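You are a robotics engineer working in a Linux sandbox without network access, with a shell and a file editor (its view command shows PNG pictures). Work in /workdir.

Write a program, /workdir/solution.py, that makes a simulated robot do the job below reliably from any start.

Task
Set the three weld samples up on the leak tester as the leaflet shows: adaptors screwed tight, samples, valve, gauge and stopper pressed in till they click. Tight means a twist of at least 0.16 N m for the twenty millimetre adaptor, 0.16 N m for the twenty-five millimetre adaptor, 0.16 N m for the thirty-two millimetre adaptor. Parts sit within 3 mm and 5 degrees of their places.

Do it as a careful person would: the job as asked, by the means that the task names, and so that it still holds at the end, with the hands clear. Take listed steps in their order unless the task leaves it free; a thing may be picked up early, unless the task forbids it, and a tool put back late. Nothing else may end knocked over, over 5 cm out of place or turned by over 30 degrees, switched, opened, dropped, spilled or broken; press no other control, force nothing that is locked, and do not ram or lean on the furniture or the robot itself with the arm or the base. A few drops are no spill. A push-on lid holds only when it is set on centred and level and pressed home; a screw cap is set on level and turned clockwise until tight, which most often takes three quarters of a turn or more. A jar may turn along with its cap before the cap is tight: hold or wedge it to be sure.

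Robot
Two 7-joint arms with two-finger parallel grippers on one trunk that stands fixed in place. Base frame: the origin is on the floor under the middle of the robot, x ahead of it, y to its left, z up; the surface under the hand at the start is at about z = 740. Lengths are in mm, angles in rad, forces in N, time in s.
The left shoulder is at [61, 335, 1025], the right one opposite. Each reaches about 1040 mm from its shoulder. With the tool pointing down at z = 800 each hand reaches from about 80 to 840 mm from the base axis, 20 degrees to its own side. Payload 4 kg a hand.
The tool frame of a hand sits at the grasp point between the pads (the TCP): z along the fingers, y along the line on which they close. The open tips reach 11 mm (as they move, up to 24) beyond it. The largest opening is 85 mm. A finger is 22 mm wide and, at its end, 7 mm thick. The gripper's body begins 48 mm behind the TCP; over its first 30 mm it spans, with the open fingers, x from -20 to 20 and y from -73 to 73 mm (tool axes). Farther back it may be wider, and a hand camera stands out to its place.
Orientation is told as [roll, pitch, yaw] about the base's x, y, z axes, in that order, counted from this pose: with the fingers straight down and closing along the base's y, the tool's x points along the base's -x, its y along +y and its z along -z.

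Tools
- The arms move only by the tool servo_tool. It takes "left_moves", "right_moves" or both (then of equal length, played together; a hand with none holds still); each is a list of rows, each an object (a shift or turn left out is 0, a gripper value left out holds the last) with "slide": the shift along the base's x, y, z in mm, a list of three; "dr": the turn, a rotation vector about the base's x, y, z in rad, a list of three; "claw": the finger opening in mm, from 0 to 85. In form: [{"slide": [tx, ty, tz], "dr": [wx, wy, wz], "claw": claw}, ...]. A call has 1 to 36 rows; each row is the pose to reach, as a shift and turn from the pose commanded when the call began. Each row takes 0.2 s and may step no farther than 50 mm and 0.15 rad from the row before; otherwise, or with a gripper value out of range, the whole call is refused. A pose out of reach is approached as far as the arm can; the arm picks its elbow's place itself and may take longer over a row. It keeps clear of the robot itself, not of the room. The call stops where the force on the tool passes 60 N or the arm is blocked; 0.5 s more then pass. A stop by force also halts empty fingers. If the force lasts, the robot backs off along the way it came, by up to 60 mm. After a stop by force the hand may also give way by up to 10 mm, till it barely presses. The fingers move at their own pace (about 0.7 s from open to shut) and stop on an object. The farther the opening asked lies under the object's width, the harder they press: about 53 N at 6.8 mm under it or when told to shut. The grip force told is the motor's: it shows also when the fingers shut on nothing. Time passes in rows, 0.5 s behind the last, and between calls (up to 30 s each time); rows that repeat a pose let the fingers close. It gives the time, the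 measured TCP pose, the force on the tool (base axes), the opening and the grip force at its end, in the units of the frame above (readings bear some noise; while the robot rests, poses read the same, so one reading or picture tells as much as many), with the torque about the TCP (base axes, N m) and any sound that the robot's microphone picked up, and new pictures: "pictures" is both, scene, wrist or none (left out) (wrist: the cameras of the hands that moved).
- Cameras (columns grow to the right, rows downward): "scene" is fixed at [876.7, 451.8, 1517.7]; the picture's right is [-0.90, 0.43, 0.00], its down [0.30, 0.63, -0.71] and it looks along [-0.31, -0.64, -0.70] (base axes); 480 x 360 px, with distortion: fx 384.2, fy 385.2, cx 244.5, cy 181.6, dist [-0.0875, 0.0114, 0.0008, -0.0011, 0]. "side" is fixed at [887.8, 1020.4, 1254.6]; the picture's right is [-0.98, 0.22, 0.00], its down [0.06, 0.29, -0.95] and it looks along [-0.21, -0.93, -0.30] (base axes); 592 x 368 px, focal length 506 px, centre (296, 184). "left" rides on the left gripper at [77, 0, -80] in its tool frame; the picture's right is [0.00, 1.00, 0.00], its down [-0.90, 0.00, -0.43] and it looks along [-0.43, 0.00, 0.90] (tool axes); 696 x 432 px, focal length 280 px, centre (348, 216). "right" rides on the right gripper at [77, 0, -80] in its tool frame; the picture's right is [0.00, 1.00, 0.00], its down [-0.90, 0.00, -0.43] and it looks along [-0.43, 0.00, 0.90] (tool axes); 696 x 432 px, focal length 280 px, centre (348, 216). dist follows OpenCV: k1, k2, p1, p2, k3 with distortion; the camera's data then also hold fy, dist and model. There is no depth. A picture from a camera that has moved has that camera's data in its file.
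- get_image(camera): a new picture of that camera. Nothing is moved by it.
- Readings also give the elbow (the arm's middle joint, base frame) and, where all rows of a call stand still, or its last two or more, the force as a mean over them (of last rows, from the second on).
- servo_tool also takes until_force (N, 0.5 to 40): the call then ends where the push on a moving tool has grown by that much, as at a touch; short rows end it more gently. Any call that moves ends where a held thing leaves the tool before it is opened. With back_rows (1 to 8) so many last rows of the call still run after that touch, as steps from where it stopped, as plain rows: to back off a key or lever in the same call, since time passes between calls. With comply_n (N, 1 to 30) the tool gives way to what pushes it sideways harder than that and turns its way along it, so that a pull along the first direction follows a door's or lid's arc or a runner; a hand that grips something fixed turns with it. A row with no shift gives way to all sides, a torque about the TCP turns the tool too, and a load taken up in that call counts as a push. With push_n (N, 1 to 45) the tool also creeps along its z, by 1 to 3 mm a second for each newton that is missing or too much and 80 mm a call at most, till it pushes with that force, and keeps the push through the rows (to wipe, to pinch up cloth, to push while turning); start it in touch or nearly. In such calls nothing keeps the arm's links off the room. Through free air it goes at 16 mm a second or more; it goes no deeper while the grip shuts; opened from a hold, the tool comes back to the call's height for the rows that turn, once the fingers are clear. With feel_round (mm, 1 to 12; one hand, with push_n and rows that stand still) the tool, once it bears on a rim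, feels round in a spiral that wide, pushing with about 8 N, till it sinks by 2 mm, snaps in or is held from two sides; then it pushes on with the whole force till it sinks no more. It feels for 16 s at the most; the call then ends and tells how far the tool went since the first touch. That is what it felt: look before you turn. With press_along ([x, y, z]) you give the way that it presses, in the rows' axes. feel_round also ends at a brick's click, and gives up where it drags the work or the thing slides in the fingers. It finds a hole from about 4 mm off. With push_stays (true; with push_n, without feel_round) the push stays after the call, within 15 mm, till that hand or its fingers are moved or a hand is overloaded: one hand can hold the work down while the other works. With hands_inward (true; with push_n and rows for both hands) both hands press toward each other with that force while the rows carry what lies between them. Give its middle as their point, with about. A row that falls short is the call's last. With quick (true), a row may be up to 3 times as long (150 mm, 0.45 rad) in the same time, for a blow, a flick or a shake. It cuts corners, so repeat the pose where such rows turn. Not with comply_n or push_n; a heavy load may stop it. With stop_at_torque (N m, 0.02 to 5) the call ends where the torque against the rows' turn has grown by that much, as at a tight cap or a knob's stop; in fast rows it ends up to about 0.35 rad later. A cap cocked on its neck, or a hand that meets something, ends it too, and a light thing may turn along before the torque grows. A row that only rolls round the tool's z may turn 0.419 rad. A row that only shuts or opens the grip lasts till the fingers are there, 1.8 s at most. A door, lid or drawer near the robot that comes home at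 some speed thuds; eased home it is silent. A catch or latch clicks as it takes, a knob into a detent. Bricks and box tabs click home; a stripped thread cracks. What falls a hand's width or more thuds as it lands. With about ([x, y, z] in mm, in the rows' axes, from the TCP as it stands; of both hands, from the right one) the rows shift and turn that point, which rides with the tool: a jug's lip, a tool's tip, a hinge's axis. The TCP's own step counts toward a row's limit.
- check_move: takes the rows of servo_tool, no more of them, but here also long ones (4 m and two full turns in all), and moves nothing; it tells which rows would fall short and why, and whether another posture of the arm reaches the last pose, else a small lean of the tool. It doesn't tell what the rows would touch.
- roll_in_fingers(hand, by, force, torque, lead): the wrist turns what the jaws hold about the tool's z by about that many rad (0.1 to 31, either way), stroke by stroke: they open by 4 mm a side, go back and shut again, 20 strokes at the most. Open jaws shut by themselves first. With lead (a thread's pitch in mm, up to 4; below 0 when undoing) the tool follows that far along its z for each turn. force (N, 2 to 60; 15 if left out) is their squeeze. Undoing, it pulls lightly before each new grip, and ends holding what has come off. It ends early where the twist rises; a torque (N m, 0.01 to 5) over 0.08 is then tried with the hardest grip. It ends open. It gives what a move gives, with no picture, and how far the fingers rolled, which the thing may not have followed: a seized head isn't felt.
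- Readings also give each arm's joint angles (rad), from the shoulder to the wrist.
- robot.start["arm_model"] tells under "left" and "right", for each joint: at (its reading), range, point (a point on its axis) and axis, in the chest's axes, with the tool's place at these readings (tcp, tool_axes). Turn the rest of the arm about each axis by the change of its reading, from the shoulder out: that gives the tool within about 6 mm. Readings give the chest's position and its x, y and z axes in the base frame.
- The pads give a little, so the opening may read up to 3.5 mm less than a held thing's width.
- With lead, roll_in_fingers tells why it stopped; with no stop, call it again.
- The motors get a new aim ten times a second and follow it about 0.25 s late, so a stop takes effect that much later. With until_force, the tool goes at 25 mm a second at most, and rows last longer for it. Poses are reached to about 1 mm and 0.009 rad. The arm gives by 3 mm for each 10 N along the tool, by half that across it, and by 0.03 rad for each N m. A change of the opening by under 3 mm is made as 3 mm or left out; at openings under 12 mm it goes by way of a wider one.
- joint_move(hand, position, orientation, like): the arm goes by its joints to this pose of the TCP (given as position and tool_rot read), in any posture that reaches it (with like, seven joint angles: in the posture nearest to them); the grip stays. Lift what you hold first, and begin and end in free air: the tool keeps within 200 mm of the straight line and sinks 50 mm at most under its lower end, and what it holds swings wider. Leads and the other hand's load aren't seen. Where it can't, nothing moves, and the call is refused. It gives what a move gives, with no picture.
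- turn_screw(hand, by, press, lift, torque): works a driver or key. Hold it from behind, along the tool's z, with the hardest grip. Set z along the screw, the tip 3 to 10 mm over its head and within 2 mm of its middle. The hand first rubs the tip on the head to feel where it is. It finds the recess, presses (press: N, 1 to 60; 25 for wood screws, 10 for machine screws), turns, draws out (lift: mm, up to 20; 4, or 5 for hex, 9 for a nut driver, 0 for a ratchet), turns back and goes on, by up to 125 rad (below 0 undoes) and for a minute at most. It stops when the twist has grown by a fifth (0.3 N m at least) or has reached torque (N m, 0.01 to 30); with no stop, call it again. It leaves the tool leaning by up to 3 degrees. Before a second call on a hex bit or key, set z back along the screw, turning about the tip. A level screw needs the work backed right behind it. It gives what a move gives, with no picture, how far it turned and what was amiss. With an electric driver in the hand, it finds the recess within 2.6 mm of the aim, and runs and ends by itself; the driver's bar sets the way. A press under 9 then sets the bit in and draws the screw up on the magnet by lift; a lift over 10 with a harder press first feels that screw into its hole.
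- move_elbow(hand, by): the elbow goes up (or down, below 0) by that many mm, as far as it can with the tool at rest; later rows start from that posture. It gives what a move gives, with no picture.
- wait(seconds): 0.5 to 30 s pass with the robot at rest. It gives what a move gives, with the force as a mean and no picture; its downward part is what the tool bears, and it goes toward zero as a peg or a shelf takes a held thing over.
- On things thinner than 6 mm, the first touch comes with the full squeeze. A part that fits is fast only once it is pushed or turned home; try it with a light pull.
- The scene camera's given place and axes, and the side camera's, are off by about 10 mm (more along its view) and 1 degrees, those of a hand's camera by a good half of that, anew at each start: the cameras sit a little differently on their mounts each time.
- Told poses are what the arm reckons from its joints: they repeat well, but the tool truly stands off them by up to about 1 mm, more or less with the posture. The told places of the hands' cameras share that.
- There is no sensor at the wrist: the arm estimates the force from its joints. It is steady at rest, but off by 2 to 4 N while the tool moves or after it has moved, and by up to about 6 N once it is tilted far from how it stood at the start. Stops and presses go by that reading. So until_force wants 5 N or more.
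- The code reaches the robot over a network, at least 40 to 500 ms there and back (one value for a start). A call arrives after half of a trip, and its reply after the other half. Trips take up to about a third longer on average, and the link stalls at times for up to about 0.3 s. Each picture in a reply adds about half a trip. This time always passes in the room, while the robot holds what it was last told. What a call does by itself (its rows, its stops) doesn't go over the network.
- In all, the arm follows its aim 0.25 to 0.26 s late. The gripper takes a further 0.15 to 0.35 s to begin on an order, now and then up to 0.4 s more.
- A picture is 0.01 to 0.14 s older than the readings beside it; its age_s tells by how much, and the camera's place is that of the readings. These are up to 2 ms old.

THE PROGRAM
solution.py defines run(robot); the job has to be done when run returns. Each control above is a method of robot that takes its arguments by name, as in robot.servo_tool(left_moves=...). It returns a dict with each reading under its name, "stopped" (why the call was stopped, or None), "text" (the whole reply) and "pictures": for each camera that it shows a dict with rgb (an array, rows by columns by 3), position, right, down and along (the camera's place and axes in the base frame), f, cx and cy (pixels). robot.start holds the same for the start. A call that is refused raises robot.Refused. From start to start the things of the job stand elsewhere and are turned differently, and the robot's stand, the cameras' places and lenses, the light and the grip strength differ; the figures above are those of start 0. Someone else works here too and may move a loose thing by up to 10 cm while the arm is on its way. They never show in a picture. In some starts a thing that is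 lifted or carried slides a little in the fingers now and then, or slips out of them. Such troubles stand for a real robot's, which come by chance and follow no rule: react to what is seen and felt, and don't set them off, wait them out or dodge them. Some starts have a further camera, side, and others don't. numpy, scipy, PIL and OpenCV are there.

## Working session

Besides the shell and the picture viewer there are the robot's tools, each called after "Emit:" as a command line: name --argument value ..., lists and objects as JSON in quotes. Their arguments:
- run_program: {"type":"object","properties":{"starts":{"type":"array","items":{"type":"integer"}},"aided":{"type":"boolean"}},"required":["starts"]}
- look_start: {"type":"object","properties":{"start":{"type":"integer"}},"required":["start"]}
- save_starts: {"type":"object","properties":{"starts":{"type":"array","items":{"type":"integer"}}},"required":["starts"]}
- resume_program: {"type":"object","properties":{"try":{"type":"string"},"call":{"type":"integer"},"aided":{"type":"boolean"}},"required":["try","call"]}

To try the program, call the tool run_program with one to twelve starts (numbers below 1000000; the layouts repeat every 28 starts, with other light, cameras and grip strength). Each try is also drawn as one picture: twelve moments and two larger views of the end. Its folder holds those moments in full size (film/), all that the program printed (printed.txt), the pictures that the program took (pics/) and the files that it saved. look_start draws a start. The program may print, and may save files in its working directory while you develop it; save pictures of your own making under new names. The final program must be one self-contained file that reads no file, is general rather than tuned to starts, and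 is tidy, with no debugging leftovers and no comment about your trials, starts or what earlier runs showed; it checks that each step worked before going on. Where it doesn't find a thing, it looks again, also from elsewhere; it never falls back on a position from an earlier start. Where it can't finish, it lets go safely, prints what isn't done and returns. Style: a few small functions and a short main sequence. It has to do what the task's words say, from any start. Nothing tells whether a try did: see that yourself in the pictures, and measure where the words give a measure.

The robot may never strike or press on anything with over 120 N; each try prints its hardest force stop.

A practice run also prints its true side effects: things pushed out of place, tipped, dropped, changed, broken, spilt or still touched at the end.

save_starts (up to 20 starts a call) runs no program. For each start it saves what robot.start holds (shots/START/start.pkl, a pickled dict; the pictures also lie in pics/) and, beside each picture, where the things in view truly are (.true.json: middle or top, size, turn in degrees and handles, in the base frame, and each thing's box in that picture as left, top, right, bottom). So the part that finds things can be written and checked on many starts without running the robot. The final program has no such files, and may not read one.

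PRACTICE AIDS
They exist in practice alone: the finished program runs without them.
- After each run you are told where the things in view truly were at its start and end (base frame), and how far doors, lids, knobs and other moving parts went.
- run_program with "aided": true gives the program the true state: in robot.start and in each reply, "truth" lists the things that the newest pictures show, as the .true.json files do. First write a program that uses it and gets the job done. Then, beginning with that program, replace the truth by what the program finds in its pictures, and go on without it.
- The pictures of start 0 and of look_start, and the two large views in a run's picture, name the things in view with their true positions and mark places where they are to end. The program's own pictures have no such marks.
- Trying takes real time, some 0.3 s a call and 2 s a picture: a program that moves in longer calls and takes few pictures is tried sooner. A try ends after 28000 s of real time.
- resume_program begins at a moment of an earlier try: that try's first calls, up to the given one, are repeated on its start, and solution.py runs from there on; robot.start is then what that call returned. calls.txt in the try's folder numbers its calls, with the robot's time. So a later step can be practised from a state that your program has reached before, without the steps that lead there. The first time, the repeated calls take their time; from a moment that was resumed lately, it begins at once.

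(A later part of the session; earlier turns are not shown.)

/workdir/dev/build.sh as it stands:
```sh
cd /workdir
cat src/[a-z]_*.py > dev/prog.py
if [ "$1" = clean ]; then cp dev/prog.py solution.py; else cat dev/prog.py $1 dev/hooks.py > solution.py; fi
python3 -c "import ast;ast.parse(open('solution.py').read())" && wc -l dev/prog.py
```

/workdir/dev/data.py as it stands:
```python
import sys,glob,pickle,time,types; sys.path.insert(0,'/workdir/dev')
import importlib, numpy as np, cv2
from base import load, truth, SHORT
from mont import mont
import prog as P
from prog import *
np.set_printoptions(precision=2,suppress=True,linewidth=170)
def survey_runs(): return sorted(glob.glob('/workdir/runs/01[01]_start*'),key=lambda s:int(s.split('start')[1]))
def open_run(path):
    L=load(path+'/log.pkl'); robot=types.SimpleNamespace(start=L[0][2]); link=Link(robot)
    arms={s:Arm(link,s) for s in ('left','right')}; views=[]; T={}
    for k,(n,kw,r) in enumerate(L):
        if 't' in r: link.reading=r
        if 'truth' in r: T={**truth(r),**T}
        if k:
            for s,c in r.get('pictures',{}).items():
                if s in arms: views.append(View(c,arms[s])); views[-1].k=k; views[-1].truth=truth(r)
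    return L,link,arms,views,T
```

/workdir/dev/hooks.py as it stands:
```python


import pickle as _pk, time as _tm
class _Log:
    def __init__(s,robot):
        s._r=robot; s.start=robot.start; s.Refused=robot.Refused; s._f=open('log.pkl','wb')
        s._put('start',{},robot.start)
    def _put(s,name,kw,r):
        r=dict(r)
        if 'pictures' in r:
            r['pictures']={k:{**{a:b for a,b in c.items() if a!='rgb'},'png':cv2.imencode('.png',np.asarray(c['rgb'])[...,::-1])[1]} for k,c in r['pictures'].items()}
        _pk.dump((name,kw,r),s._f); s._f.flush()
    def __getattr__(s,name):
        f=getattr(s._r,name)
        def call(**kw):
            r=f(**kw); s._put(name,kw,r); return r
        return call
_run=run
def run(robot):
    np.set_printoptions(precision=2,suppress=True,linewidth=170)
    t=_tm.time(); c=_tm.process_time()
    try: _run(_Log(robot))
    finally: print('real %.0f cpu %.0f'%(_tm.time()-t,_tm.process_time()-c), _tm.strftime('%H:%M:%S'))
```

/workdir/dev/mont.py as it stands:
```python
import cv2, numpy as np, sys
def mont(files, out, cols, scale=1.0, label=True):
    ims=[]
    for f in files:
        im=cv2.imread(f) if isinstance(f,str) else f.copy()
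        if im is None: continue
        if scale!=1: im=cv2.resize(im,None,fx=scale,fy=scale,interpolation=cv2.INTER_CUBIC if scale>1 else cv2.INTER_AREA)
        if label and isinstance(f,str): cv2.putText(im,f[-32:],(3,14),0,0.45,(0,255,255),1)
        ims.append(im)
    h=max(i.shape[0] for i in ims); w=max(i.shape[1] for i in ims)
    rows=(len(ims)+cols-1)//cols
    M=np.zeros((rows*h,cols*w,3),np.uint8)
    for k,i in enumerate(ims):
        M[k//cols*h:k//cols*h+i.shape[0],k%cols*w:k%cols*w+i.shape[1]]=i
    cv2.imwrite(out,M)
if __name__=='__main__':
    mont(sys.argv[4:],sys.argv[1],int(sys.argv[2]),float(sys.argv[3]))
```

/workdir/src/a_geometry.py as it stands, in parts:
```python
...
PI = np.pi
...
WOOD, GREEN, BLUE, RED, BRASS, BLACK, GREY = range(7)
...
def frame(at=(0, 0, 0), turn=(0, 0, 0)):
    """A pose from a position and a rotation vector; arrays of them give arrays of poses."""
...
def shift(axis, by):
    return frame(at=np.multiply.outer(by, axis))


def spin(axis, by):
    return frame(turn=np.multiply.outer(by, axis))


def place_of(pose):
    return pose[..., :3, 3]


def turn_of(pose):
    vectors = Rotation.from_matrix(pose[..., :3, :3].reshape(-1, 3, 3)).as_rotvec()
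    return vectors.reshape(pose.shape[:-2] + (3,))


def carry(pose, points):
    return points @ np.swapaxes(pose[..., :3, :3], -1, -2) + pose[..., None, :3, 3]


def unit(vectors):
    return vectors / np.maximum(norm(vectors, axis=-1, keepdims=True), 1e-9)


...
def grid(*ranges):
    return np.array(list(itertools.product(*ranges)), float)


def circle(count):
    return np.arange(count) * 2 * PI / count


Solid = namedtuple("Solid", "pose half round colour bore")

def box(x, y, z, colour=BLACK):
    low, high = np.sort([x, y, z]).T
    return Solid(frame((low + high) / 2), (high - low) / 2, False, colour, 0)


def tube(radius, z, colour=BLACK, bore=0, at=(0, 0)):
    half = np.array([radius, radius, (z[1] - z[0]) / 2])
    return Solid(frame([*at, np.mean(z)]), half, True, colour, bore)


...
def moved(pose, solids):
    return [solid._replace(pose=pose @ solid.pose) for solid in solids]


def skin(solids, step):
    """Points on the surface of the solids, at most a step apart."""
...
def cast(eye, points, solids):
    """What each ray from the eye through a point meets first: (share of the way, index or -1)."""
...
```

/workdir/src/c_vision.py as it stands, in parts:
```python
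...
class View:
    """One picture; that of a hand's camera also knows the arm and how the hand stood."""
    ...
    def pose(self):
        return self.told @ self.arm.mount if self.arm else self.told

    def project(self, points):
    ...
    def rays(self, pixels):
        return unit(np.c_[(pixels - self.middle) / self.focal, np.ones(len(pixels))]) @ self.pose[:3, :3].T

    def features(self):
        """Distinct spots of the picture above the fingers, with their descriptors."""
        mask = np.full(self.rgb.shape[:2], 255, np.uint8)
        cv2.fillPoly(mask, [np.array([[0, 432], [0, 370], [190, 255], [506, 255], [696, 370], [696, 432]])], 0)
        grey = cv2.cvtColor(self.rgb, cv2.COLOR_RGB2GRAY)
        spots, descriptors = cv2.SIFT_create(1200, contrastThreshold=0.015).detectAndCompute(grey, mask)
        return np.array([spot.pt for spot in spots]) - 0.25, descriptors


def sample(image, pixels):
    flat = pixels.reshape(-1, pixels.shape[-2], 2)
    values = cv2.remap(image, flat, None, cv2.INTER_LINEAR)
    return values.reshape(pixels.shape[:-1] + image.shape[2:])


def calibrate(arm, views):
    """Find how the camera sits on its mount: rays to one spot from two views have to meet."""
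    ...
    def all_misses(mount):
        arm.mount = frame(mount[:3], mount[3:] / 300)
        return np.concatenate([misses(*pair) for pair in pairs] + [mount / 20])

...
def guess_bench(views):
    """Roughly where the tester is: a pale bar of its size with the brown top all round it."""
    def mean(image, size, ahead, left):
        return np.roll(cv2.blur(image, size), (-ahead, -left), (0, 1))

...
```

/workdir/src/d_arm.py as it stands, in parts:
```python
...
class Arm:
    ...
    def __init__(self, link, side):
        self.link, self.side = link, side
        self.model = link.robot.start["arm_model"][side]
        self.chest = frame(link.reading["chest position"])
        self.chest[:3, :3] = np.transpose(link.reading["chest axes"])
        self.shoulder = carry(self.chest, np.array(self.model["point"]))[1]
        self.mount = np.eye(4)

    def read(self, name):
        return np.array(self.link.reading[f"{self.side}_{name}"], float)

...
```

```bash
cd /workdir; python3 - <<'E'
s=open('src/a_geometry.py').read()
s=s.replace('"pose half round colour bore"','"pose half round colour"').replace("False, colour, 0)","False, colour)")
s=s.replace("def tube(radius, z, colour=BLACK, bore=0, at=(0, 0)):","def tube(radius, z, colour=BLACK, at=(0, 0)):").replace("True, colour, bore)","True, colour)")
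s+='''def edges(solid, eye, step):
    """Points on a solid's edges and outline as seen from the eye, and the edges' directions."""
    def line(middle, axis):
        count = int(2 * solid.half @ axis / step + 0.5)
        along = (np.arange(count) - (count - 1) / 2) * step
        return middle + np.outer(along, axis), np.tile(axis, (count, 1))

    if solid.round:
        radius, _, half = solid.half
        x, y, _ = (eye - place_of(solid.pose)) @ solid.pose[:3, :3]
        rim = spin(Z, circle(int(2 * PI * radius / step) + 6))[:, :3, :3]
        pieces = [(rim @ [radius, 0, end], rim @ Y) for end in (-half, half)]
        grazing = np.arctan2(y, x) + np.array([-1, 1]) * np.arccos(min(radius / (np.hypot(x, y) + 1e-9), 1))
        pieces += [line(radius * side, Z) for side in spin(Z, grazing)[:, :3, 0]]
    else:
        pieces = [line(np.roll([0, a, b], k) * solid.half, np.eye(3)[k]) for k in range(3) for a in (-1, 1) for b in (-1, 1)]
    points, directions = map(np.concatenate, zip(*pieces))
    return carry(solid.pose, points), directions @ solid.pose[:3, :3].T


'''
open('src/a_geometry.py','w').write(s)
E
cat > src/b_models.py <<'E'
# ---------------------------------------------------------------- the things of the job

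class Thing:
    """Solids with a pose in the base frame; the pose is None as long as it isn't known."""

    def __init__(self, name, shape, pose=None):
        self.name, self.shape, self.pose = name, shape, pose

    @property
    def solids(self):
        return [] if self.pose is None else moved(self.pose, self.shape)


class Part(Thing):
    """A loose part. Its z axis runs from the end that is put in to the end that stays on top."""

    def __init__(self, name, shape, key, lying, grips):
        super().__init__(name, shape)
        self.key, self.grips = key, grips
        self.skin = skin(shape, 4)
        self.length = self.skin[:, 2].max()
        self.rests = [self.grounded(spin(Y, lean)) for lean in [0, PI] + list(np.radians(lying))]

    def grounded(self, attitude):
        """The attitude, shifted so that the part stands or lies on z = 0 with its middle over 0."""
        pose = attitude @ shift(Z, -self.length / 2)
        return shift(Z, -carry(pose, self.skin)[:, 2].min()) @ pose

    @property
    def middle(self):
        return place_of(self.pose @ shift(Z, self.length / 2))


Grip = namedtuple("Grip", "low high width spins")


def adaptor(bore, width):
    shape = [tube(width / 2, (0, 28), BRASS), tube(width / 2 - 1, (28, 32), BLUE), tube(bore / 2, (32, 32.1), BRASS)]
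    return Part(f"{bore} mm adaptor", shape, BLUE, [90], [Grip(0, 28, width, circle(24))])


def weld_sample(bore, length, socket):
    neck = length - socket
    shape = [tube(bore / 2, (0, neck), GREEN), tube(bore / 2 + 4.5, (neck, length), GREEN)]
    grips = [Grip(neck, length, bore + 9, circle(24)), Grip(0, neck, bore, circle(24))]
    return Part(f"{bore} mm sample", shape, GREEN, [-90 + np.degrees(4.5 / neck) * -1], grips)


def valve():
    shape = [tube(9.8, (0, 12), BRASS), tube(14.5, (12, 26), BRASS), tube(8, (26, 44), BRASS),
             tube(3, (44, 50), BRASS), tube(15, (50, 58), RED)]
    return Part("valve", shape, RED, [-89], [Grip(12, 26, 29, circle(24)), Grip(50, 58, 30, circle(24))])


def gauge():
    case = moved(frame([0, 0, 56], PI / 2 * Y), [tube(25, (-10, 10), GREY)])
    shape = [tube(12.3, (0, 12), BRASS), tube(17, (12, 26), BRASS), tube(6, (26, 31), BRASS)] + case
    grips = [Grip(12, 26, 34, circle(24)), Grip(50, 62, 50, [0, PI]), Grip(42, 70, 20, [PI / 2, -PI / 2])]
    return Part("gauge", shape, GREY, [-96], grips)


def stopper():
    shape = [tube(15.8, (0, 12)), tube(20.5, (12, 26)), tube(15, (26, 40))]
    return Part("stopper", shape, BLACK, [-90], [Grip(12, 26, 41, circle(24)), Grip(26, 40, 30, circle(24))])


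def finger_reach(gap):
    """How far the finger tips stand beyond the tool's point at this opening."""
    return np.sqrt(57.15 ** 2 - (gap / 2 - 5.3) ** 2) - 32.6


def hand_solids(gap):
    """The gripper in its tool frame; the two pads come first."""
    tip, half = finger_reach(gap), gap / 2
    finger = [box((-11, 11), (half, half + 6.5), (tip - 37.5, tip)),
              box((-8, 8), (half + 6.5, half + 12.5), (tip - 45, tip - 6.5)),
              box((-14, 14), (half + 2, half + 31), (tip - 58, tip - 44)),
              box((-19, 19), (0, half + 31), (-88, tip - 54))]
    return [solid for part in finger for solid in [part] + moved(spin(Z, PI), [part])] + [
        box((-20, 20), (-42, 42), (-100, -48)), box((-55, 40), (-30, 30), (-125, -85)),
        tube(38, (-200, -100)), box((62, 98), (-16, 16), (-140, -82)),
        box((35, 72), (-46, 46), (-168, -138))]


NIPPLES = {20: (90, 6.6), 25: (0, 8.35), 32: (-90, 10.5)}  # bore: place along the tester, radius
TESTER = [box((-28, 28), (-125, 125), (0, 32), GREY)] + [
    tube(radius, (32, 43), BRASS, at=(0, along)) for along, radius in NIPPLES.values()]
TABLE = box((-235, 315), (-380, 380), (-30, 0), WOOD)
BENCH = [box((-22, 22), (-150, 150), (0, 7)), box((28, 78), (-7, 7), (0, 23), BLUE),
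         box((-125, 75), (217, 273), (0, 17), WOOD), box((-125, 75), (-273, -217), (0, 17), WOOD),
         box((330, 500), (-2000, 2000), (-740, 2000), GREY), TABLE]
LEAFLET = moved(frame([-96, 0, 0], 0.628 * Y), [box((0, 2), (-210, 210), (0, 327), GREY)])


E
python3 - <<'E'
s=open('/workdir/src/c_vision.py').read()
s=s.replace("return self.told @ self.arm.mount if self.arm else self.told","return self.told @ self.arm.mount.pose if self.arm else self.told")
s=s.replace("arm.mount = frame(mount[:3], mount[3:] / 300)","arm.mount.pose = frame(mount[:3], mount[3:] / 300)")
s=s.replace('''    def features(self):''','''    def shows(self, points, solids):
        """Which of the points lie in the picture with nothing in front of them."""
        eye, pixels = place_of(self.pose), self.project(points)
        hidden = (1 - cast(eye, points, solids + self.hand)[0]) * norm(points - eye, axis=1) > 1
        return ~hidden & (pixels > 3).all(1) & (pixels < np.array(self.rgb.shape[1::-1]) - 4).all(1)

    def learn_colours(self, table):
        """How well each pixel suits each colour, judged against the colour of the table's top."""
        def over(value, low, high):
            return np.clip((value - low) / (high - low), 0, 1)

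        self.light = cv2.GaussianBlur(self.rgb.astype(np.float32), (0, 0), 0.7) / np.float32(table.mean())
        level = np.log((self.light * table.mean() + 8) / (table + 8)).astype(np.float32)
        red, bright, blue = level[..., 0] - level[..., 1], level[..., 1], level[..., 2] - level[..., 1]
        neutral = over(blue - red, 0.12, 0.28) * over(red, -0.6, -0.4) * over(blue, 0.65, 0.45)
        maps = {GREEN: over(red, -0.4, -0.8) * over(blue, 0.1, -0.2), BLUE: over(blue, 0.4, 0.65) * over(red, 0.3, 0),
                RED: over(red, 0.35, 0.7), BRASS: over(blue, -0.1, -0.3) * over(red, -0.5, -0.3),
                BLACK: np.maximum(neutral * over(bright, 0.2, -0.2), over(bright, -1, -1.4)),
                GREY: neutral * over(bright, -0.6, -0.2)}
        maps[WOOD] = over(np.hypot(red, blue), 0.25, 0.12)
        self.colours = [np.uint8(255 * maps[colour]) for colour in sorted(maps)]

    def suits(self, colours, pixels):
        """How well the pixels (last but one axis: one for each colour) suit the colours, 0 to 1."""
        result = np.zeros(pixels.shape[:-1], np.float32)
        for colour in set(colours):
            result[..., colours == colour] = sample(self.colours[colour], pixels[..., colours == colour, :]) / 255
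        return result

    def features(self):''')
s=s.replace("flat = pixels.reshape(-1, pixels.shape[-2], 2)","flat = np.ascontiguousarray(pixels, np.float32).reshape(-1, pixels.shape[-2], 2)")
s+='''def find_edges(view, thing, others, width):
    """Match the thing's visible edges with edges in the picture, up to width pixels to each side.

    Gives the model's points, the edges' normals, the pixels found and how good each one is."""
    eye, own = place_of(view.pose), thing.solids
    step = max(norm(eye - place_of(thing.pose)) / 80, max(solid.half.max() for solid in own) / 25)
    points, directions = map(np.concatenate, zip(*(edges(solid, eye, step) for solid in own)))
    seen = view.shows(points, own + others)
    points, pixels = points[seen], view.project(points[seen])
    along = unit(view.project(points + directions[seen]) - pixels)
    normals = along @ np.array([[0, 1], [-1, 0]])
    hits = cast(eye, eye + view.rays(np.r_[pixels - 1.5 * normals, pixels + 1.5 * normals]), own + others + view.hand)[1]
    sides = np.array([solid.colour for solid in own] + [-1])[np.where(hits < len(own), hits, -1)].reshape(2, -1)
    keep = (sides.max(0) >= 0) & (hits.reshape(2, -1) < len(own + others)).all(0)
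    points, pixels, along, normals, sides = points[keep], pixels[keep], along[keep], normals[keep], sides[:, keep]
    if not keep.any():
        return points, normals, pixels, np.zeros(0), np.zeros(0)
    offsets = np.arange(-width - 2, width + 2.1, 0.5)
    lines = pixels + offsets[:, None, None] * normals
    profile = sum(sample(view.light, lines + aside * along) for aside in (-1.2, 0, 1.2)) / 3
    slope = norm(profile[2:] - profile[:-2], axis=2)
    before, here, after = slope[2:-4], slope[3:-3], slope[4:-2]
    merit = here / (here + 0.05 + 0.05 * profile[4:-4].mean(2)) * (here >= np.maximum(before, after))
    for side, other, beside in ((*sides, lines[:-8]), (*sides[::-1], lines[8:])):
        match = view.suits(np.where(side < 0, other, side), beside)
        merit = merit * (0.25 + 0.75 * np.where(side < 0, 1 - match, match))
    best = np.argmax(merit / (1 + (offsets[4:-4, None] / width) ** 2), 0), np.arange(len(points))
    peak = 0.25 * (after - before)[best] / np.maximum((2 * here - before - after)[best], 1e-6)
    worth = np.where(sides[0] == sides[1], 0.3, 1.0)
    found = pixels + (offsets[4:-4][best[0]] + np.clip(peak, -0.5, 0.5))[:, None] * normals
    return carry(inv(thing.pose), points), normals, found, merit[best], worth


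def fit(things, views, others, loose, widths=(8, 5, 3, 2, 2)):
    """Move what is loose till the things' edges lie on those of the views; tell how well they do.

    loose lists (thing or camera mount, frame to move it in, spread of its six freedoms)."""
    def put(change):
        for (item, pivot, spread), home, part in zip(loose, homes, change.reshape(-1, 6)):
            item.pose = pivot @ frame(*(part * spread).reshape(2, 3)) @ inv(pivot) @ home

    def misses(change):
        put(change)
        return np.concatenate([np.sum(normals * (view.project(carry(thing.pose, points)) - found), 1)
                               for view, thing, points, normals, found, _, _ in matches])

    homes, change = [item.pose for item, _, _ in loose], np.zeros(6 * len(loose))
    for width in widths:
        matches = [(view, thing, *find_edges(view, thing, others + [
            solid for other in things if other is not thing for solid in other.solids], width))
                   for view in views for thing in things]
        merit, worth = (np.concatenate([match[k] for match in matches]) for k in (5, 6))
        miss = misses(change)
        slopes = np.array([(misses(change + nudge) - miss) / 0.02 for nudge in 0.02 * np.eye(len(change))])
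        step = np.zeros(len(change))
        for scale in (width / 2, width / 3, width / 4):
            weighted = slopes * merit * worth / (1 + ((miss + step @ slopes) / scale) ** 2) / width
            step = -np.linalg.solve(weighted @ slopes.T + np.eye(len(change)), weighted @ miss + change)
        change = change + step
        miss = misses(change)
    return np.sum(worth * merit / (1 + miss ** 4)) / (worth.sum() + 10)


'''
open('/workdir/src/c_vision.py','w').write(s)
s=open('/workdir/src/d_arm.py').read()
s=s.replace("self.mount = np.eye(4)",'self.mount = Thing("camera mount", [], np.eye(4))')
open('/workdir/src/d_arm.py','w').write(s)
E
sh dev/build.sh
cat >> dev/data.py <<'E'
def table_colour(v,bench):
    pts=carry(bench,grid(range(-220,100,12),range(-365,370,12),[0])); ok=v.shows(pts,moved(bench,TESTER+BENCH[:4]))
    return np.median(sample(v.rgb,v.project(pts[ok])),0) if ok.sum()>20 else None
def draw(v,things,others=[],scale=1,img=None,found=0):
    im=cv2.resize(v.rgb[...,::-1].copy(),None,fx=scale,fy=scale,interpolation=cv2.INTER_CUBIC) if img is None else img
    for t in things:
        if t.pose is None: continue
        pts,n,f,m,w=find_edges(v,t,others+[s for o in things if o is not t for s in o.solids],found or 2)
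        for p,q,mm in zip(v.project(carry(t.pose,pts)),f,m):
            x,y=np.round((p+.5)*scale-.5).astype(int); im[y,x]=(255,0,255)
            if scale>2: cv2.circle(im,(x,y),1,(255,0,255),-1)
            if found and mm>0.2:
                x,y=np.round((q+.5)*scale-.5).astype(int); cv2.circle(im,(x,y),1 if scale>2 else 0,(0,255,255),-1)
    return im
def crop(v,im,point,size,scale):
    p=(v.project(np.array(point,float))+.5)*scale-.5
    return cv2.getRectSubPix(im,(size*scale,size*scale),(float(round(p[0])),float(round(p[1]))))
E
cat > dev/t9.py <<'E'
from data import *
D=np.radians(1)
ims=[]
for path in survey_runs():
    L,link,arms,views,T=open_run(path)
    bench=guess_bench([View(L[0][2]['pictures'][n]) for n in ('scene','left','right')])
    for v in views: v.learn_colours(table_colour(v,bench))
    for a in arms.values():
        vs=[v for v in views if v.arm is a]
        if not vs: continue
        calibrate(a,vs); m0=a.mount.pose; a.mount.pose=np.eye(4); t=time.time()
        tester=Thing('t',TESTER,bench); 
        q0=fit([tester],vs,[],[(tester,tester.pose,[20,20,0,0,0,8*D])],(25,20,12,8))
        mount=(a.mount,np.eye(4),[4,4,8,.5*D,.5*D,.5*D])
        q1=fit([tester],vs,[],[(tester,tester.pose,[10,10,1,0,0,3*D]),mount],(8,6,4,3,2,2)); m1=a.mount.pose
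        table=Thing('tab',[TABLE],tester.pose)
        leaf=Thing('l',LEAFLET,tester.pose@shift(X,212))
        q3=fit([leaf],vs,tester.solids,[(leaf,leaf.pose,[25,40,0,0,0,5*D])],(40,30,20,12,8,4,2))
        q2=fit([table],vs,tester.solids+leaf.solids,[(table,table.pose,[10,10,0,0,0,1*D])],(12,8,4,2))
        rel=inv(tester.pose)@table.pose; lt=np.array(T['leaf']['centre']) if 'leaf' in T else np.zeros(3)
        print(path[-7:],a.side[0],np.array([q0,q1,q2,q3]),place_of(tester.pose).round(1),'%.2f'%np.degrees(turn_of(tester.pose)[2]),'dm',place_of(m1)-place_of(m0),np.degrees(turn_of(m1)-turn_of(m0)),'tab',place_of(rel)[:2].round(1),'%.1f'%np.degrees(turn_of(rel)[2]),'leaf',carry(inv(leaf.pose),lt[None])[0,:2].round(),'%.1fs'%(time.time()-t))
        if len(ims)<4: ims+=[draw(vs[k],[tester,table,leaf],found=4) for k in (1,3)]
mont(ims,'dev/m.png',2,1.2)
E
python3 dev/t9.py
```

```text
646 dev/prog.py
_start0 l [0.21 0.59 0.39 0.41] [ 632.9 -174.4  741. ] -45.09 dm [ 0.84  2.01 -0.14] [ 0.27 -0.09  0.12] tab [10.   2.9] -0.0 leaf [-1. -0.] 0.4s
_start0 r [0.14 0.53 0.35 0.41] [ 633.2 -174.4  740.5] -45.20 dm [-1.28 -0.47 -0.67] [-0.07  0.11  0.13] tab [10.8 -4. ] -0.0 leaf [-1.  2.] 0.4s
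_start1 l [0.14 0.59 0.4  0.51] [ 633.5 -102.8  740.3] -45.04 dm [-0.01  1.17 -1.  ] [0.15 0.03 0.08] tab [10.7  4.5] -0.0 leaf [-2.  1.] 0.4s
_start1 r [0.1  0.49 0.38 0.43] [ 634.4 -102.5  740.2] -45.05 dm [-0.93  0.34  1.03] [0.05 0.08 0.06] tab [11.   3.2] 0.0 leaf [-2.  1.] 0.4s
_start2 l [0.07 0.65 0.4  0.5 ] [620.4 -25.2 739.2] 0.02 dm [-0.67 -1.98  0.68] [-0.14  0.07 -0.27] tab [9.9 4.9] 0.1 leaf [-1.  1.] 0.4s
_start2 r [0.12 0.66 0.38 0.55] [619.8 -26.2 740.6] -0.06 dm [-0.48  0.79  0.51] [0.17 0.05 0.08] tab [10.1  3.3] 0.0 leaf [-0.  2.] 0.4s
_start3 l [0.43 0.6  0.52 0.41] [632.7  39.  740.2] -45.17 dm [0.61 1.28 0.44] [ 0.14 -0.08  0.22] tab [10.3  4.2] 0.0 leaf [-2.  0.] 0.4s
_start3 r [0.24 0.59 0.44 0.38] [631.7  38.3 740.1] -45.10 dm [-1.52  0.91  0.82] [0.19 0.2  0.14] tab [10.5  2.3] -0.0 leaf [-0.  1.] 0.4s
_start4 l [0.39 0.62 0.39 0.44] [620.5 -24.2 740.6] -0.03 dm [0.43 0.52 0.  ] [ 0.07 -0.04  0.01] tab [10.7  3.2] 0.1 leaf [-2. -0.] 0.4s
_start4 r [0.07 0.69 0.46 0.58] [619.8 -25.3 739.9] -0.09 dm [-1.18  1.09 -0.19] [0.14 0.15 0.06] tab [10.  4.] 0.0 leaf [-1.  2.] 0.4s
_start5 l [0.21 0.58 0.47 0.39] [633.5  39.1 740.7] -44.92 dm [-0.04  0.33  0.23] [ 0.06 -0.01  0.08] tab [9.9 3.7] -0.0 leaf [-1. -0.] 0.4s
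_start5 r [0.29 0.65 0.53 0.35] [632.7  38.2 740.6] -45.07 dm [ 0.46 -0.12 -0.11] [-0.05 -0.1   0.  ] tab [9.9 4.5] 0.0 leaf [-1.  1.] 0.4s
_start6 l [0.15 0.57 0.39 0.55] [519.9 -24.3 739.7] 0.14 dm [-1.5  -0.19  0.61] [-0.05  0.16  0.03] tab [10.5  4.3] -0.0 leaf [-0. -0.] 0.3s
_start6 r [0.33 0.66 0.44 0.49] [520.2 -25.  740.5] 0.06 dm [-0.49  0.31 -0.37] [ 0.05  0.08 -0.04] tab [10.6 -4. ] 0.0 leaf [-1. -3.] 0.4s
_start7 l [0.33 0.54 0.39 0.38] [667.3   3.2 740.4] -45.12 dm [ 0.13 -0.85  0.27] [-0.09  0.08  0.13] tab [10.3  3.5] -0.1 leaf [0. 2.] 0.4s
_start7 r [0.34 0.62 0.45 0.42] [669.6   3.  739.6] -45.05 dm [-0.66  0.67  1.93] [0.13 0.09 0.13] tab [10.1  3.7] 0.1 leaf [-2.  1.] 0.4s
_start8 l [0.1  0.67 0.55 0.45] [633.2  39.9 739.8] -45.00 dm [0.58 0.05 0.31] [ 0.03 -0.06  0.04] tab [10.   4.3] -0.0 leaf [-0. -0.] 0.4s
_start8 r [0.26 0.52 0.48 0.4 ] [632.7  40.3 740.3] -44.92 dm [ 0.41 -0.16  0.57] [ 0.04 -0.02  0.04] tab [10.1  3.6] 0.0 leaf [1. 0.] 0.4s
_start9 l [0.13 0.63 0.37 0.46] [420.  425.1 740. ] 0.13 dm [-0.64  1.44  0.4 ] [0.2  0.12 0.  ] tab [9.9 4.5] -0.1 leaf [-0.  0.] 0.4s
start10 l [0.09 0.67 0.3  0.48] [470.3  25.7 740. ] 0.03 dm [-1.43  0.68 -1.43] [0.11 0.25 0.08] tab [9.8 4.2] 0.0 leaf [-2.  1.] 0.4s
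start10 r [0.21 0.68 0.48 0.47] [469.6  26.1 740.1] 0.11 dm [-0.26  1.09 -1.69] [ 0.17  0.02 -0.06] tab [10.2 -4. ] -0.0 leaf [-0. -1.] 0.4s
start11 l [0.21 0.6  0.45 0.43] [633.4  38.8 740.5] -45.07 dm [ 1.09 -0.27 -0.14] [-0.06 -0.09  0.12] tab [10.   3.8] -0.0 leaf [-1.  0.] 0.4s
start11 r [0.09 0.58 0.44 0.45] [634.1  39.7 739.7] -45.04 dm [ 0.01  1.15 -1.02] [ 0.07 -0.02 -0.05] tab [10.1  4.3] 0.1 leaf [-1. -0.] 0.4s
start12 l [0.26 0.69 0.49 0.41] [667.7 -68.  740.3] -45.07 dm [1.43 0.81 0.19] [ 0.08 -0.16  0.09] tab [10.   4.4] 0.0 leaf [-1.  1.] 0.4s
start12 r [0.1  0.56 0.43 0.43] [669.  -68.9 741.1] -45.07 dm [-1.15  0.33 -0.46] [0.08 0.19 0.11] tab [10.   4.8] -0.0 leaf [-3.  1.] 0.4s
start13 l [0.16 0.56 0.37 0.5 ] [519.6  76.  739.9] 0.02 dm [ 1.06  2.14 -3.4 ] [ 0.31 -0.01  0.11] tab [ 9.2 -5.6] -0.1 leaf [-1. -0.] 0.4s
start13 r [0.14 0.61 0.44 0.47] [518.4  75.3 740. ] 0.04 dm [-1.26  1.1   2.07] [0.26 0.16 0.04] tab [10.1  4. ] 0.0 leaf [ 1. -1.] 0.3s
start14 l [0.21 0.55 0.37 0.48] [419.3 374.9 740.6] 0.17 dm [ 1.57 -0.18 -1.06] [-0.02 -0.16 -0.06] tab [10.7  3.2] -0.1 leaf [0. 1.] 0.4s
start14 r [0.12 0.56 0.37 0.51] [419.4 374.6 740.3] -0.01 dm [-0.11 -0.12  0.74] [0.03 0.03 0.11] tab [10.5 -3.3] -0.0 leaf [-0.  2.] 0.3s
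```

View /workdir/dev/m.png

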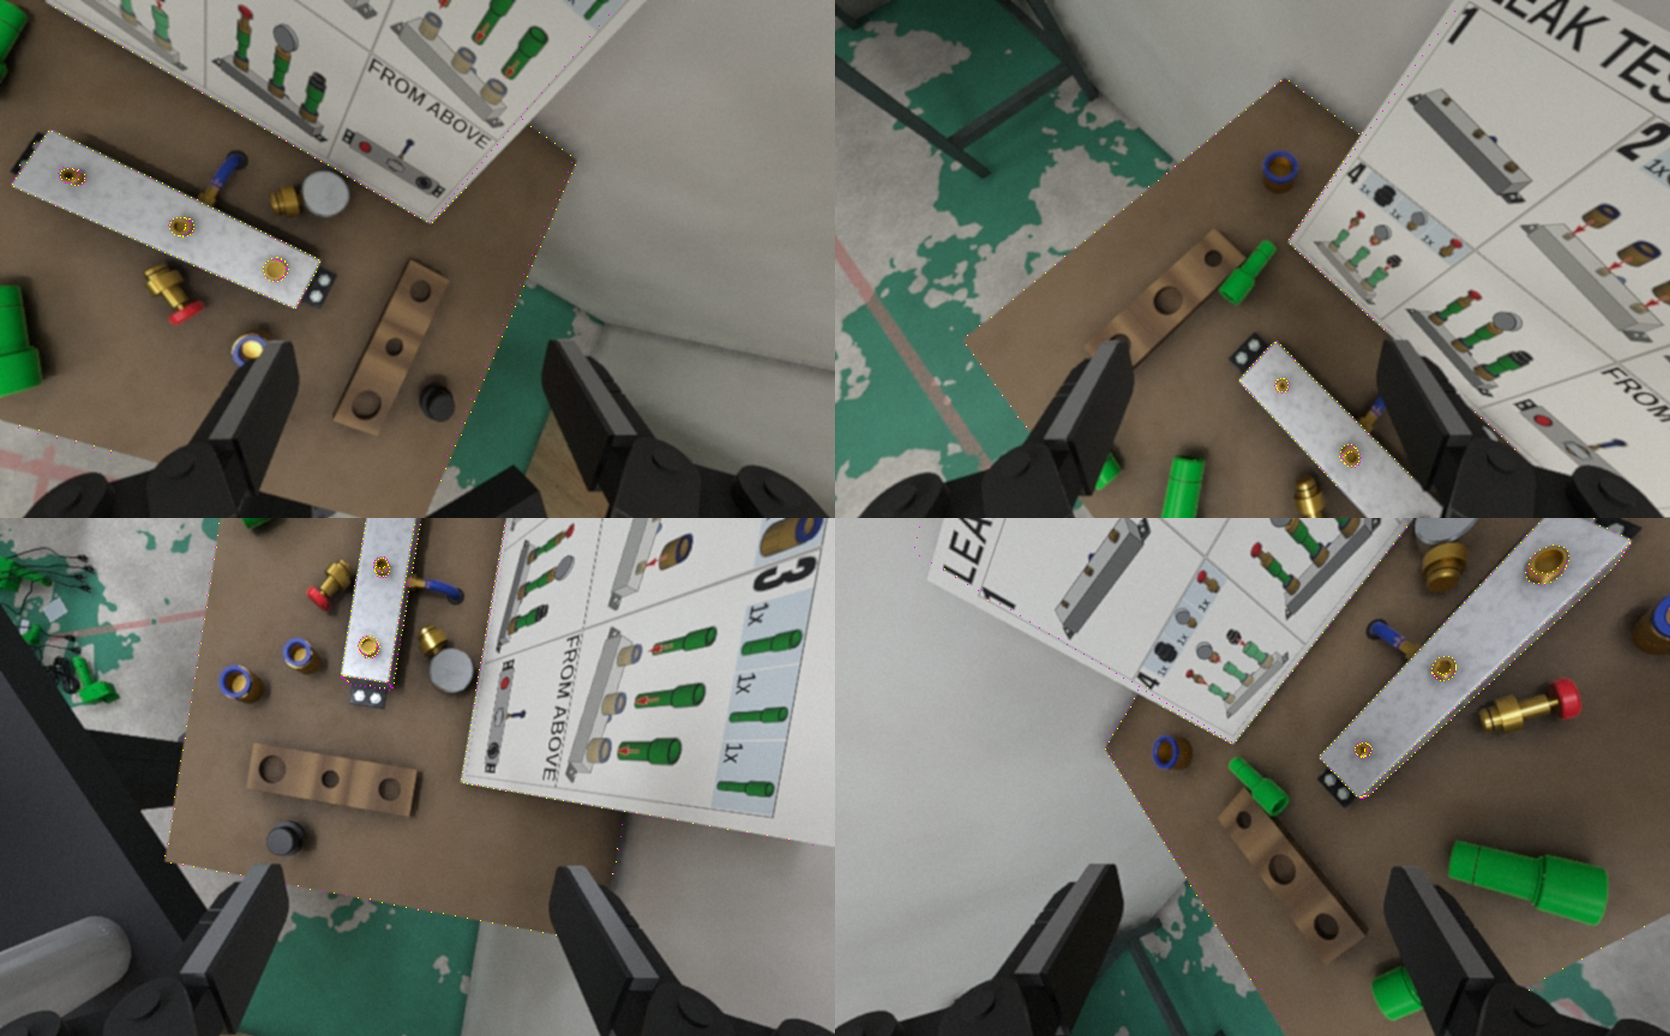

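```bash
cd /workdir; sed -i 's/TABLE = box((-235, 315), (-380, 380), (-30, 0), WOOD)/TABLE = box((-225, 325), (-375, 375), (-30, 0), WOOD)/' src/b_models.py; sh dev/build.sh
cat >> dev/data.py <<'E'
D=np.radians(1)
def prepared(path):
    L,link,arms,views,T=open_run(path)
    bench=guess_bench([View(L[0][2]['pictures'][n]) for n in ('scene','left','right')])
    last={}
    for v in views:
        c=table_colour(v,bench); last[v.arm]=c if c is not None else last[v.arm]; v.learn_colours(last[v.arm])
    tester=Thing('t',TESTER,bench); leaf=None
    for a in sorted(arms.values(),key=lambda a:a is not views[0].arm):
        vs=[v for v in views if v.arm is a][:6]
        if not vs: continue
        if leaf is None: fit([tester],vs,[],[(tester,tester.pose,[20,20,0,0,0,8*D])],(25,20,12,8))
        mount=lambda:(a.mount,a.mount.pose,[4,4,8,.5*D,.5*D,.5*D])
        fit([tester],vs,[],[(tester,tester.pose,[10,10,1,0,0,3*D]),mount()],(12,8,6,4,3))
        if leaf is None:
            leaf=Thing('l',LEAFLET,tester.pose@shift(X,212)); fit([leaf],vs,tester.solids,[(leaf,leaf.pose,[25,40,0,0,0,5*D])],(40,30,20,12,8,4,2))
    both=Thing('b',TESTER+[TABLE],tester.pose)
    q=fit([both],views,leaf.solids,[(both,both.pose,[3,3,1,0,0,D])]+[(a.mount,a.mount.pose,[4,4,8,.5*D,.5*D,.5*D]) for a in arms.values()],(4,3,2,2))
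    return L,link,arms,views,T,both,leaf,q
E
cat > dev/t10.py <<'E'
from data import *
R=[];LF=[];DM=[]
for path in survey_runs():
    L,link,arms,views,T,b,leaf,q=prepared(path)
    dm=[]
    for a in arms.values():
        vs=[v for v in views if v.arm is a]
        if vs: m=a.mount.pose; calibrate(a,vs); DM.append(np.r_[place_of(m)-place_of(a.mount.pose),np.degrees(turn_of(m)-turn_of(a.mount.pose))]); a.mount.pose=m
    l2=Thing('l',leaf.shape,leaf.pose); fit([l2],views,b.solids,[(l2,l2.pose@leaf.shape[0].pose,[10,10,10,.02,.1,.05])],(12,8,5,3,2))
    sp=l2.solids[0].pose; lt=np.array(T['leaf']['centre']) if 'leaf' in T else None
    if lt is not None:
        F=frame([lt[0],lt[1],740],np.radians(T['leaf']['yaw']+90)*Z); r=inv(F)@sp
        LF.append(np.r_[carry(r,np.array([[-1,0,-163.5]]))[0],np.degrees(turn_of(r))])
    print(path[-7:],'%.2f'%q,place_of(b.pose),'%.2f'%np.degrees(turn_of(b.pose)[2]))
    for v in views:
        for thing,solids in ((Thing('x',[s],b.pose),[o for o in b.solids if not np.allclose(o.pose,b.pose@s.pose)]) for s in b.shape):
            pts,n,f,m,w=find_edges(v,thing,solids+leaf.solids,3)
            if not len(m): continue
            s=thing.shape[0]; loc=carry(inv(s.pose),pts); r=np.sum(n*(f-v.project(carry(b.pose,pts))),1)
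            dirs=[unit(loc*[1,1,0]),np.zeros_like(loc),(loc[:,2:]>s.half[2]-.01)*Z] if s.round else [np.sign(loc)*(abs(loc)>s.half-.01)*e for e in (X,Y)]+[(loc[:,2:]>s.half[2]-.01)*Z]
            dirs+=[(loc[:,2:]<-s.half[2]+.01)*Z]+[np.ones_like(loc)*e for e in (X,Y)]
            J=np.array([np.sum(n*(v.project(carry(b.pose,pts+d))-v.project(carry(b.pose,pts))),1) for d in dirs]).T
            R.append((tuple(s.half),J[m>.3],r[m>.3]))
    if path.endswith('start0'):
        v=[v for v in views if v.arm.side=='left'][1]; e=place_of(v.pose); d=v.rays(np.array([[600,323],[834,372],[527,285],[560,400]])/1.2); print('floor',carry(inv(b.pose),e+d*(-e[2]/d[:,2:])))
        v=[v for v in views if v.arm.side=='left'][3]; e=place_of(v.pose); d=v.rays((np.array([[1085,85],[985,172],[1195,160]])-[835,0])/1.2); print('floor',carry(inv(b.pose),e+d*(-e[2]/d[:,2:])))
for key in dict.fromkeys(r[0] for r in R):
    J=np.concatenate([r[1] for r in R if r[0]==key]); y=np.concatenate([r[2] for r in R if r[0]==key])
    print(np.array(key),len(y),'d half x,y, top, bottom, dx, dy',least_squares(lambda x:np.r_[J@x-y,0.01*x],np.zeros(6),loss='cauchy',f_scale=.5).x)
print('leaf',np.median(LF,0),np.std(LF,0)); print('edge-sift',np.mean(DM,0),np.std(DM,0))
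E
python3 dev/t10.py
```

```text
646 dev/prog.py
_start0 0.38 [ 632.8  -174.47  740.96] -45.14
floor [[  321.18 -1302.93  -740.96]
 [  764.85 -3044.88  -740.96]
 [  308.63  -895.99  -740.96]
 [  -45.79 -1251.51  -740.96]]
floor [[ 307.29 1431.6  -740.96]
 [-221.67 1359.03 -740.96]
 [ 388.63  825.41 -740.96]]
_start1 0.38 [ 633.9  -102.9   739.73] -45.11
_start2 0.44 [620.24 -25.79 738.71] -0.13
_start3 0.44 [632.32  38.71 740.33] -45.08
_start4 0.42 [620.05 -25.14 740.46] -0.08
_start5 0.46 [633.35  38.64 739.94] -45.06
_start6 0.44 [520.16 -24.88 740.27] 0.01
_start7 0.38 [668.67   2.93 738.97] -45.13
_start8 0.44 [633.03  40.15 740.22] -44.92
_start9 0.43 [419.87 425.11 740.14] 0.07
start10 0.50 [470.14  25.98 739.6 ] 0.02
start11 0.38 [633.66  39.3  739.97] -44.99
start12 0.41 [667.88 -68.3  740.63] -45.04
start13 0.40 [518.91  75.73 739.95] 0.07
start14 0.41 [419.43 374.88 740.58] 0.03
[ 28. 125.  16.] 23459 d half x,y, top, bottom, dx, dy [-0.08 -0.37  0.3   0.58 -0.18  0.1 ]
[6.6 6.6 5.5] 3202 d half x,y, top, bottom, dx, dy [-0.33  0.   -1.73  1.52  0.    0.04]
[8.35 8.35 5.5 ] 3855 d half x,y, top, bottom, dx, dy [-0.15 -0.   -1.39  1.28 -0.03  0.01]
[10.5 10.5  5.5] 4162 d half x,y, top, bottom, dx, dy [-0.05  0.   -0.58  0.65 -0.06 -0.08]
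[275. 375.  15.] 7036 d half x,y, top, bottom, dx, dy [ 0.41  7.2  -1.06  1.44  0.18  0.67]
leaf [-96.52   0.04   3.86   0.06  29.67   0.01] [0.62 0.58 0.8  0.1  0.29 0.32]
edge-sift [-0.01  0.49 -0.23  0.08  0.02  0.06] [0.86 1.25 1.16 0.17 0.12 0.08]
```

```bash
cd /workdir; sed -i 's/TABLE = box((-225, 325), (-375, 375), (-30, 0), WOOD)/TABLE = box((-225, 325), (-384, 384), (-30, 0), WOOD)/; s/LEAFLET = .*/LEAFLET = moved(frame([-96.5, 0, 4], PI \/ 6 * Y), [box((0, 2), (-210, 210), (0, 299), GREY)])/' src/b_models.py; sh dev/build.sh; python3 dev/t10.py | grep -v -e floor -e '^ \['
```

```text
646 dev/prog.py
_start0 0.53 [ 632.89 -174.75  740.23] -45.17
_start1 0.50 [ 633.97 -102.78  740.05] -45.04
_start2 0.57 [620.43 -25.77 738.13] -0.13
_start3 0.56 [632.35  38.64 739.75] -45.11
_start4 0.55 [620.18 -25.09 740.  ] -0.05
_start5 0.58 [633.13  38.52 740.24] -45.00
_start6 0.57 [520.38 -24.68 739.33] -0.02
_start7 0.48 [668.7    2.73 740.54] -44.91
_start8 0.58 [632.85  40.02 740.27] -44.89
_start9 0.56 [419.96 425.06 739.92] 0.09
start10 0.61 [470.25  26.04 739.41] 0.02
start11 0.52 [633.47  39.21 740.52] -44.93
start12 0.53 [667.83 -68.02 741.32] -44.98
start13 0.55 [519.21  75.85 739.69] 0.00
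start14 0.50 [419.38 374.66 740.11] 0.09
[ 28. 125.  16.] 23503 d half x,y, top, bottom, dx, dy [-0.1  -0.38  0.49  0.79 -0.25  0.09]
[6.6 6.6 5.5] 3201 d half x,y, top, bottom, dx, dy [-0.33 -0.   -1.61  1.7  -0.06  0.05]
[8.35 8.35 5.5 ] 3864 d half x,y, top, bottom, dx, dy [-0.14 -0.   -1.35  1.48 -0.06  0.06]
[10.5 10.5  5.5] 4185 d half x,y, top, bottom, dx, dy [ 0.04 -0.   -1.03  1.11 -0.16 -0.01]
[275. 384.  15.] 11766 d half x,y, top, bottom, dx, dy [ 0.18  0.82 -0.91  1.52  0.05  0.02]
leaf [-103.47   -0.04   -8.24    0.03   29.55    0.01] [0.62 0.61 0.77 0.09 0.26 0.34]
edge-sift [ 0.34 -0.02  0.01  0.   -0.02  0.01] [0.55 0.87 1.2  0.1  0.07 0.09]
```

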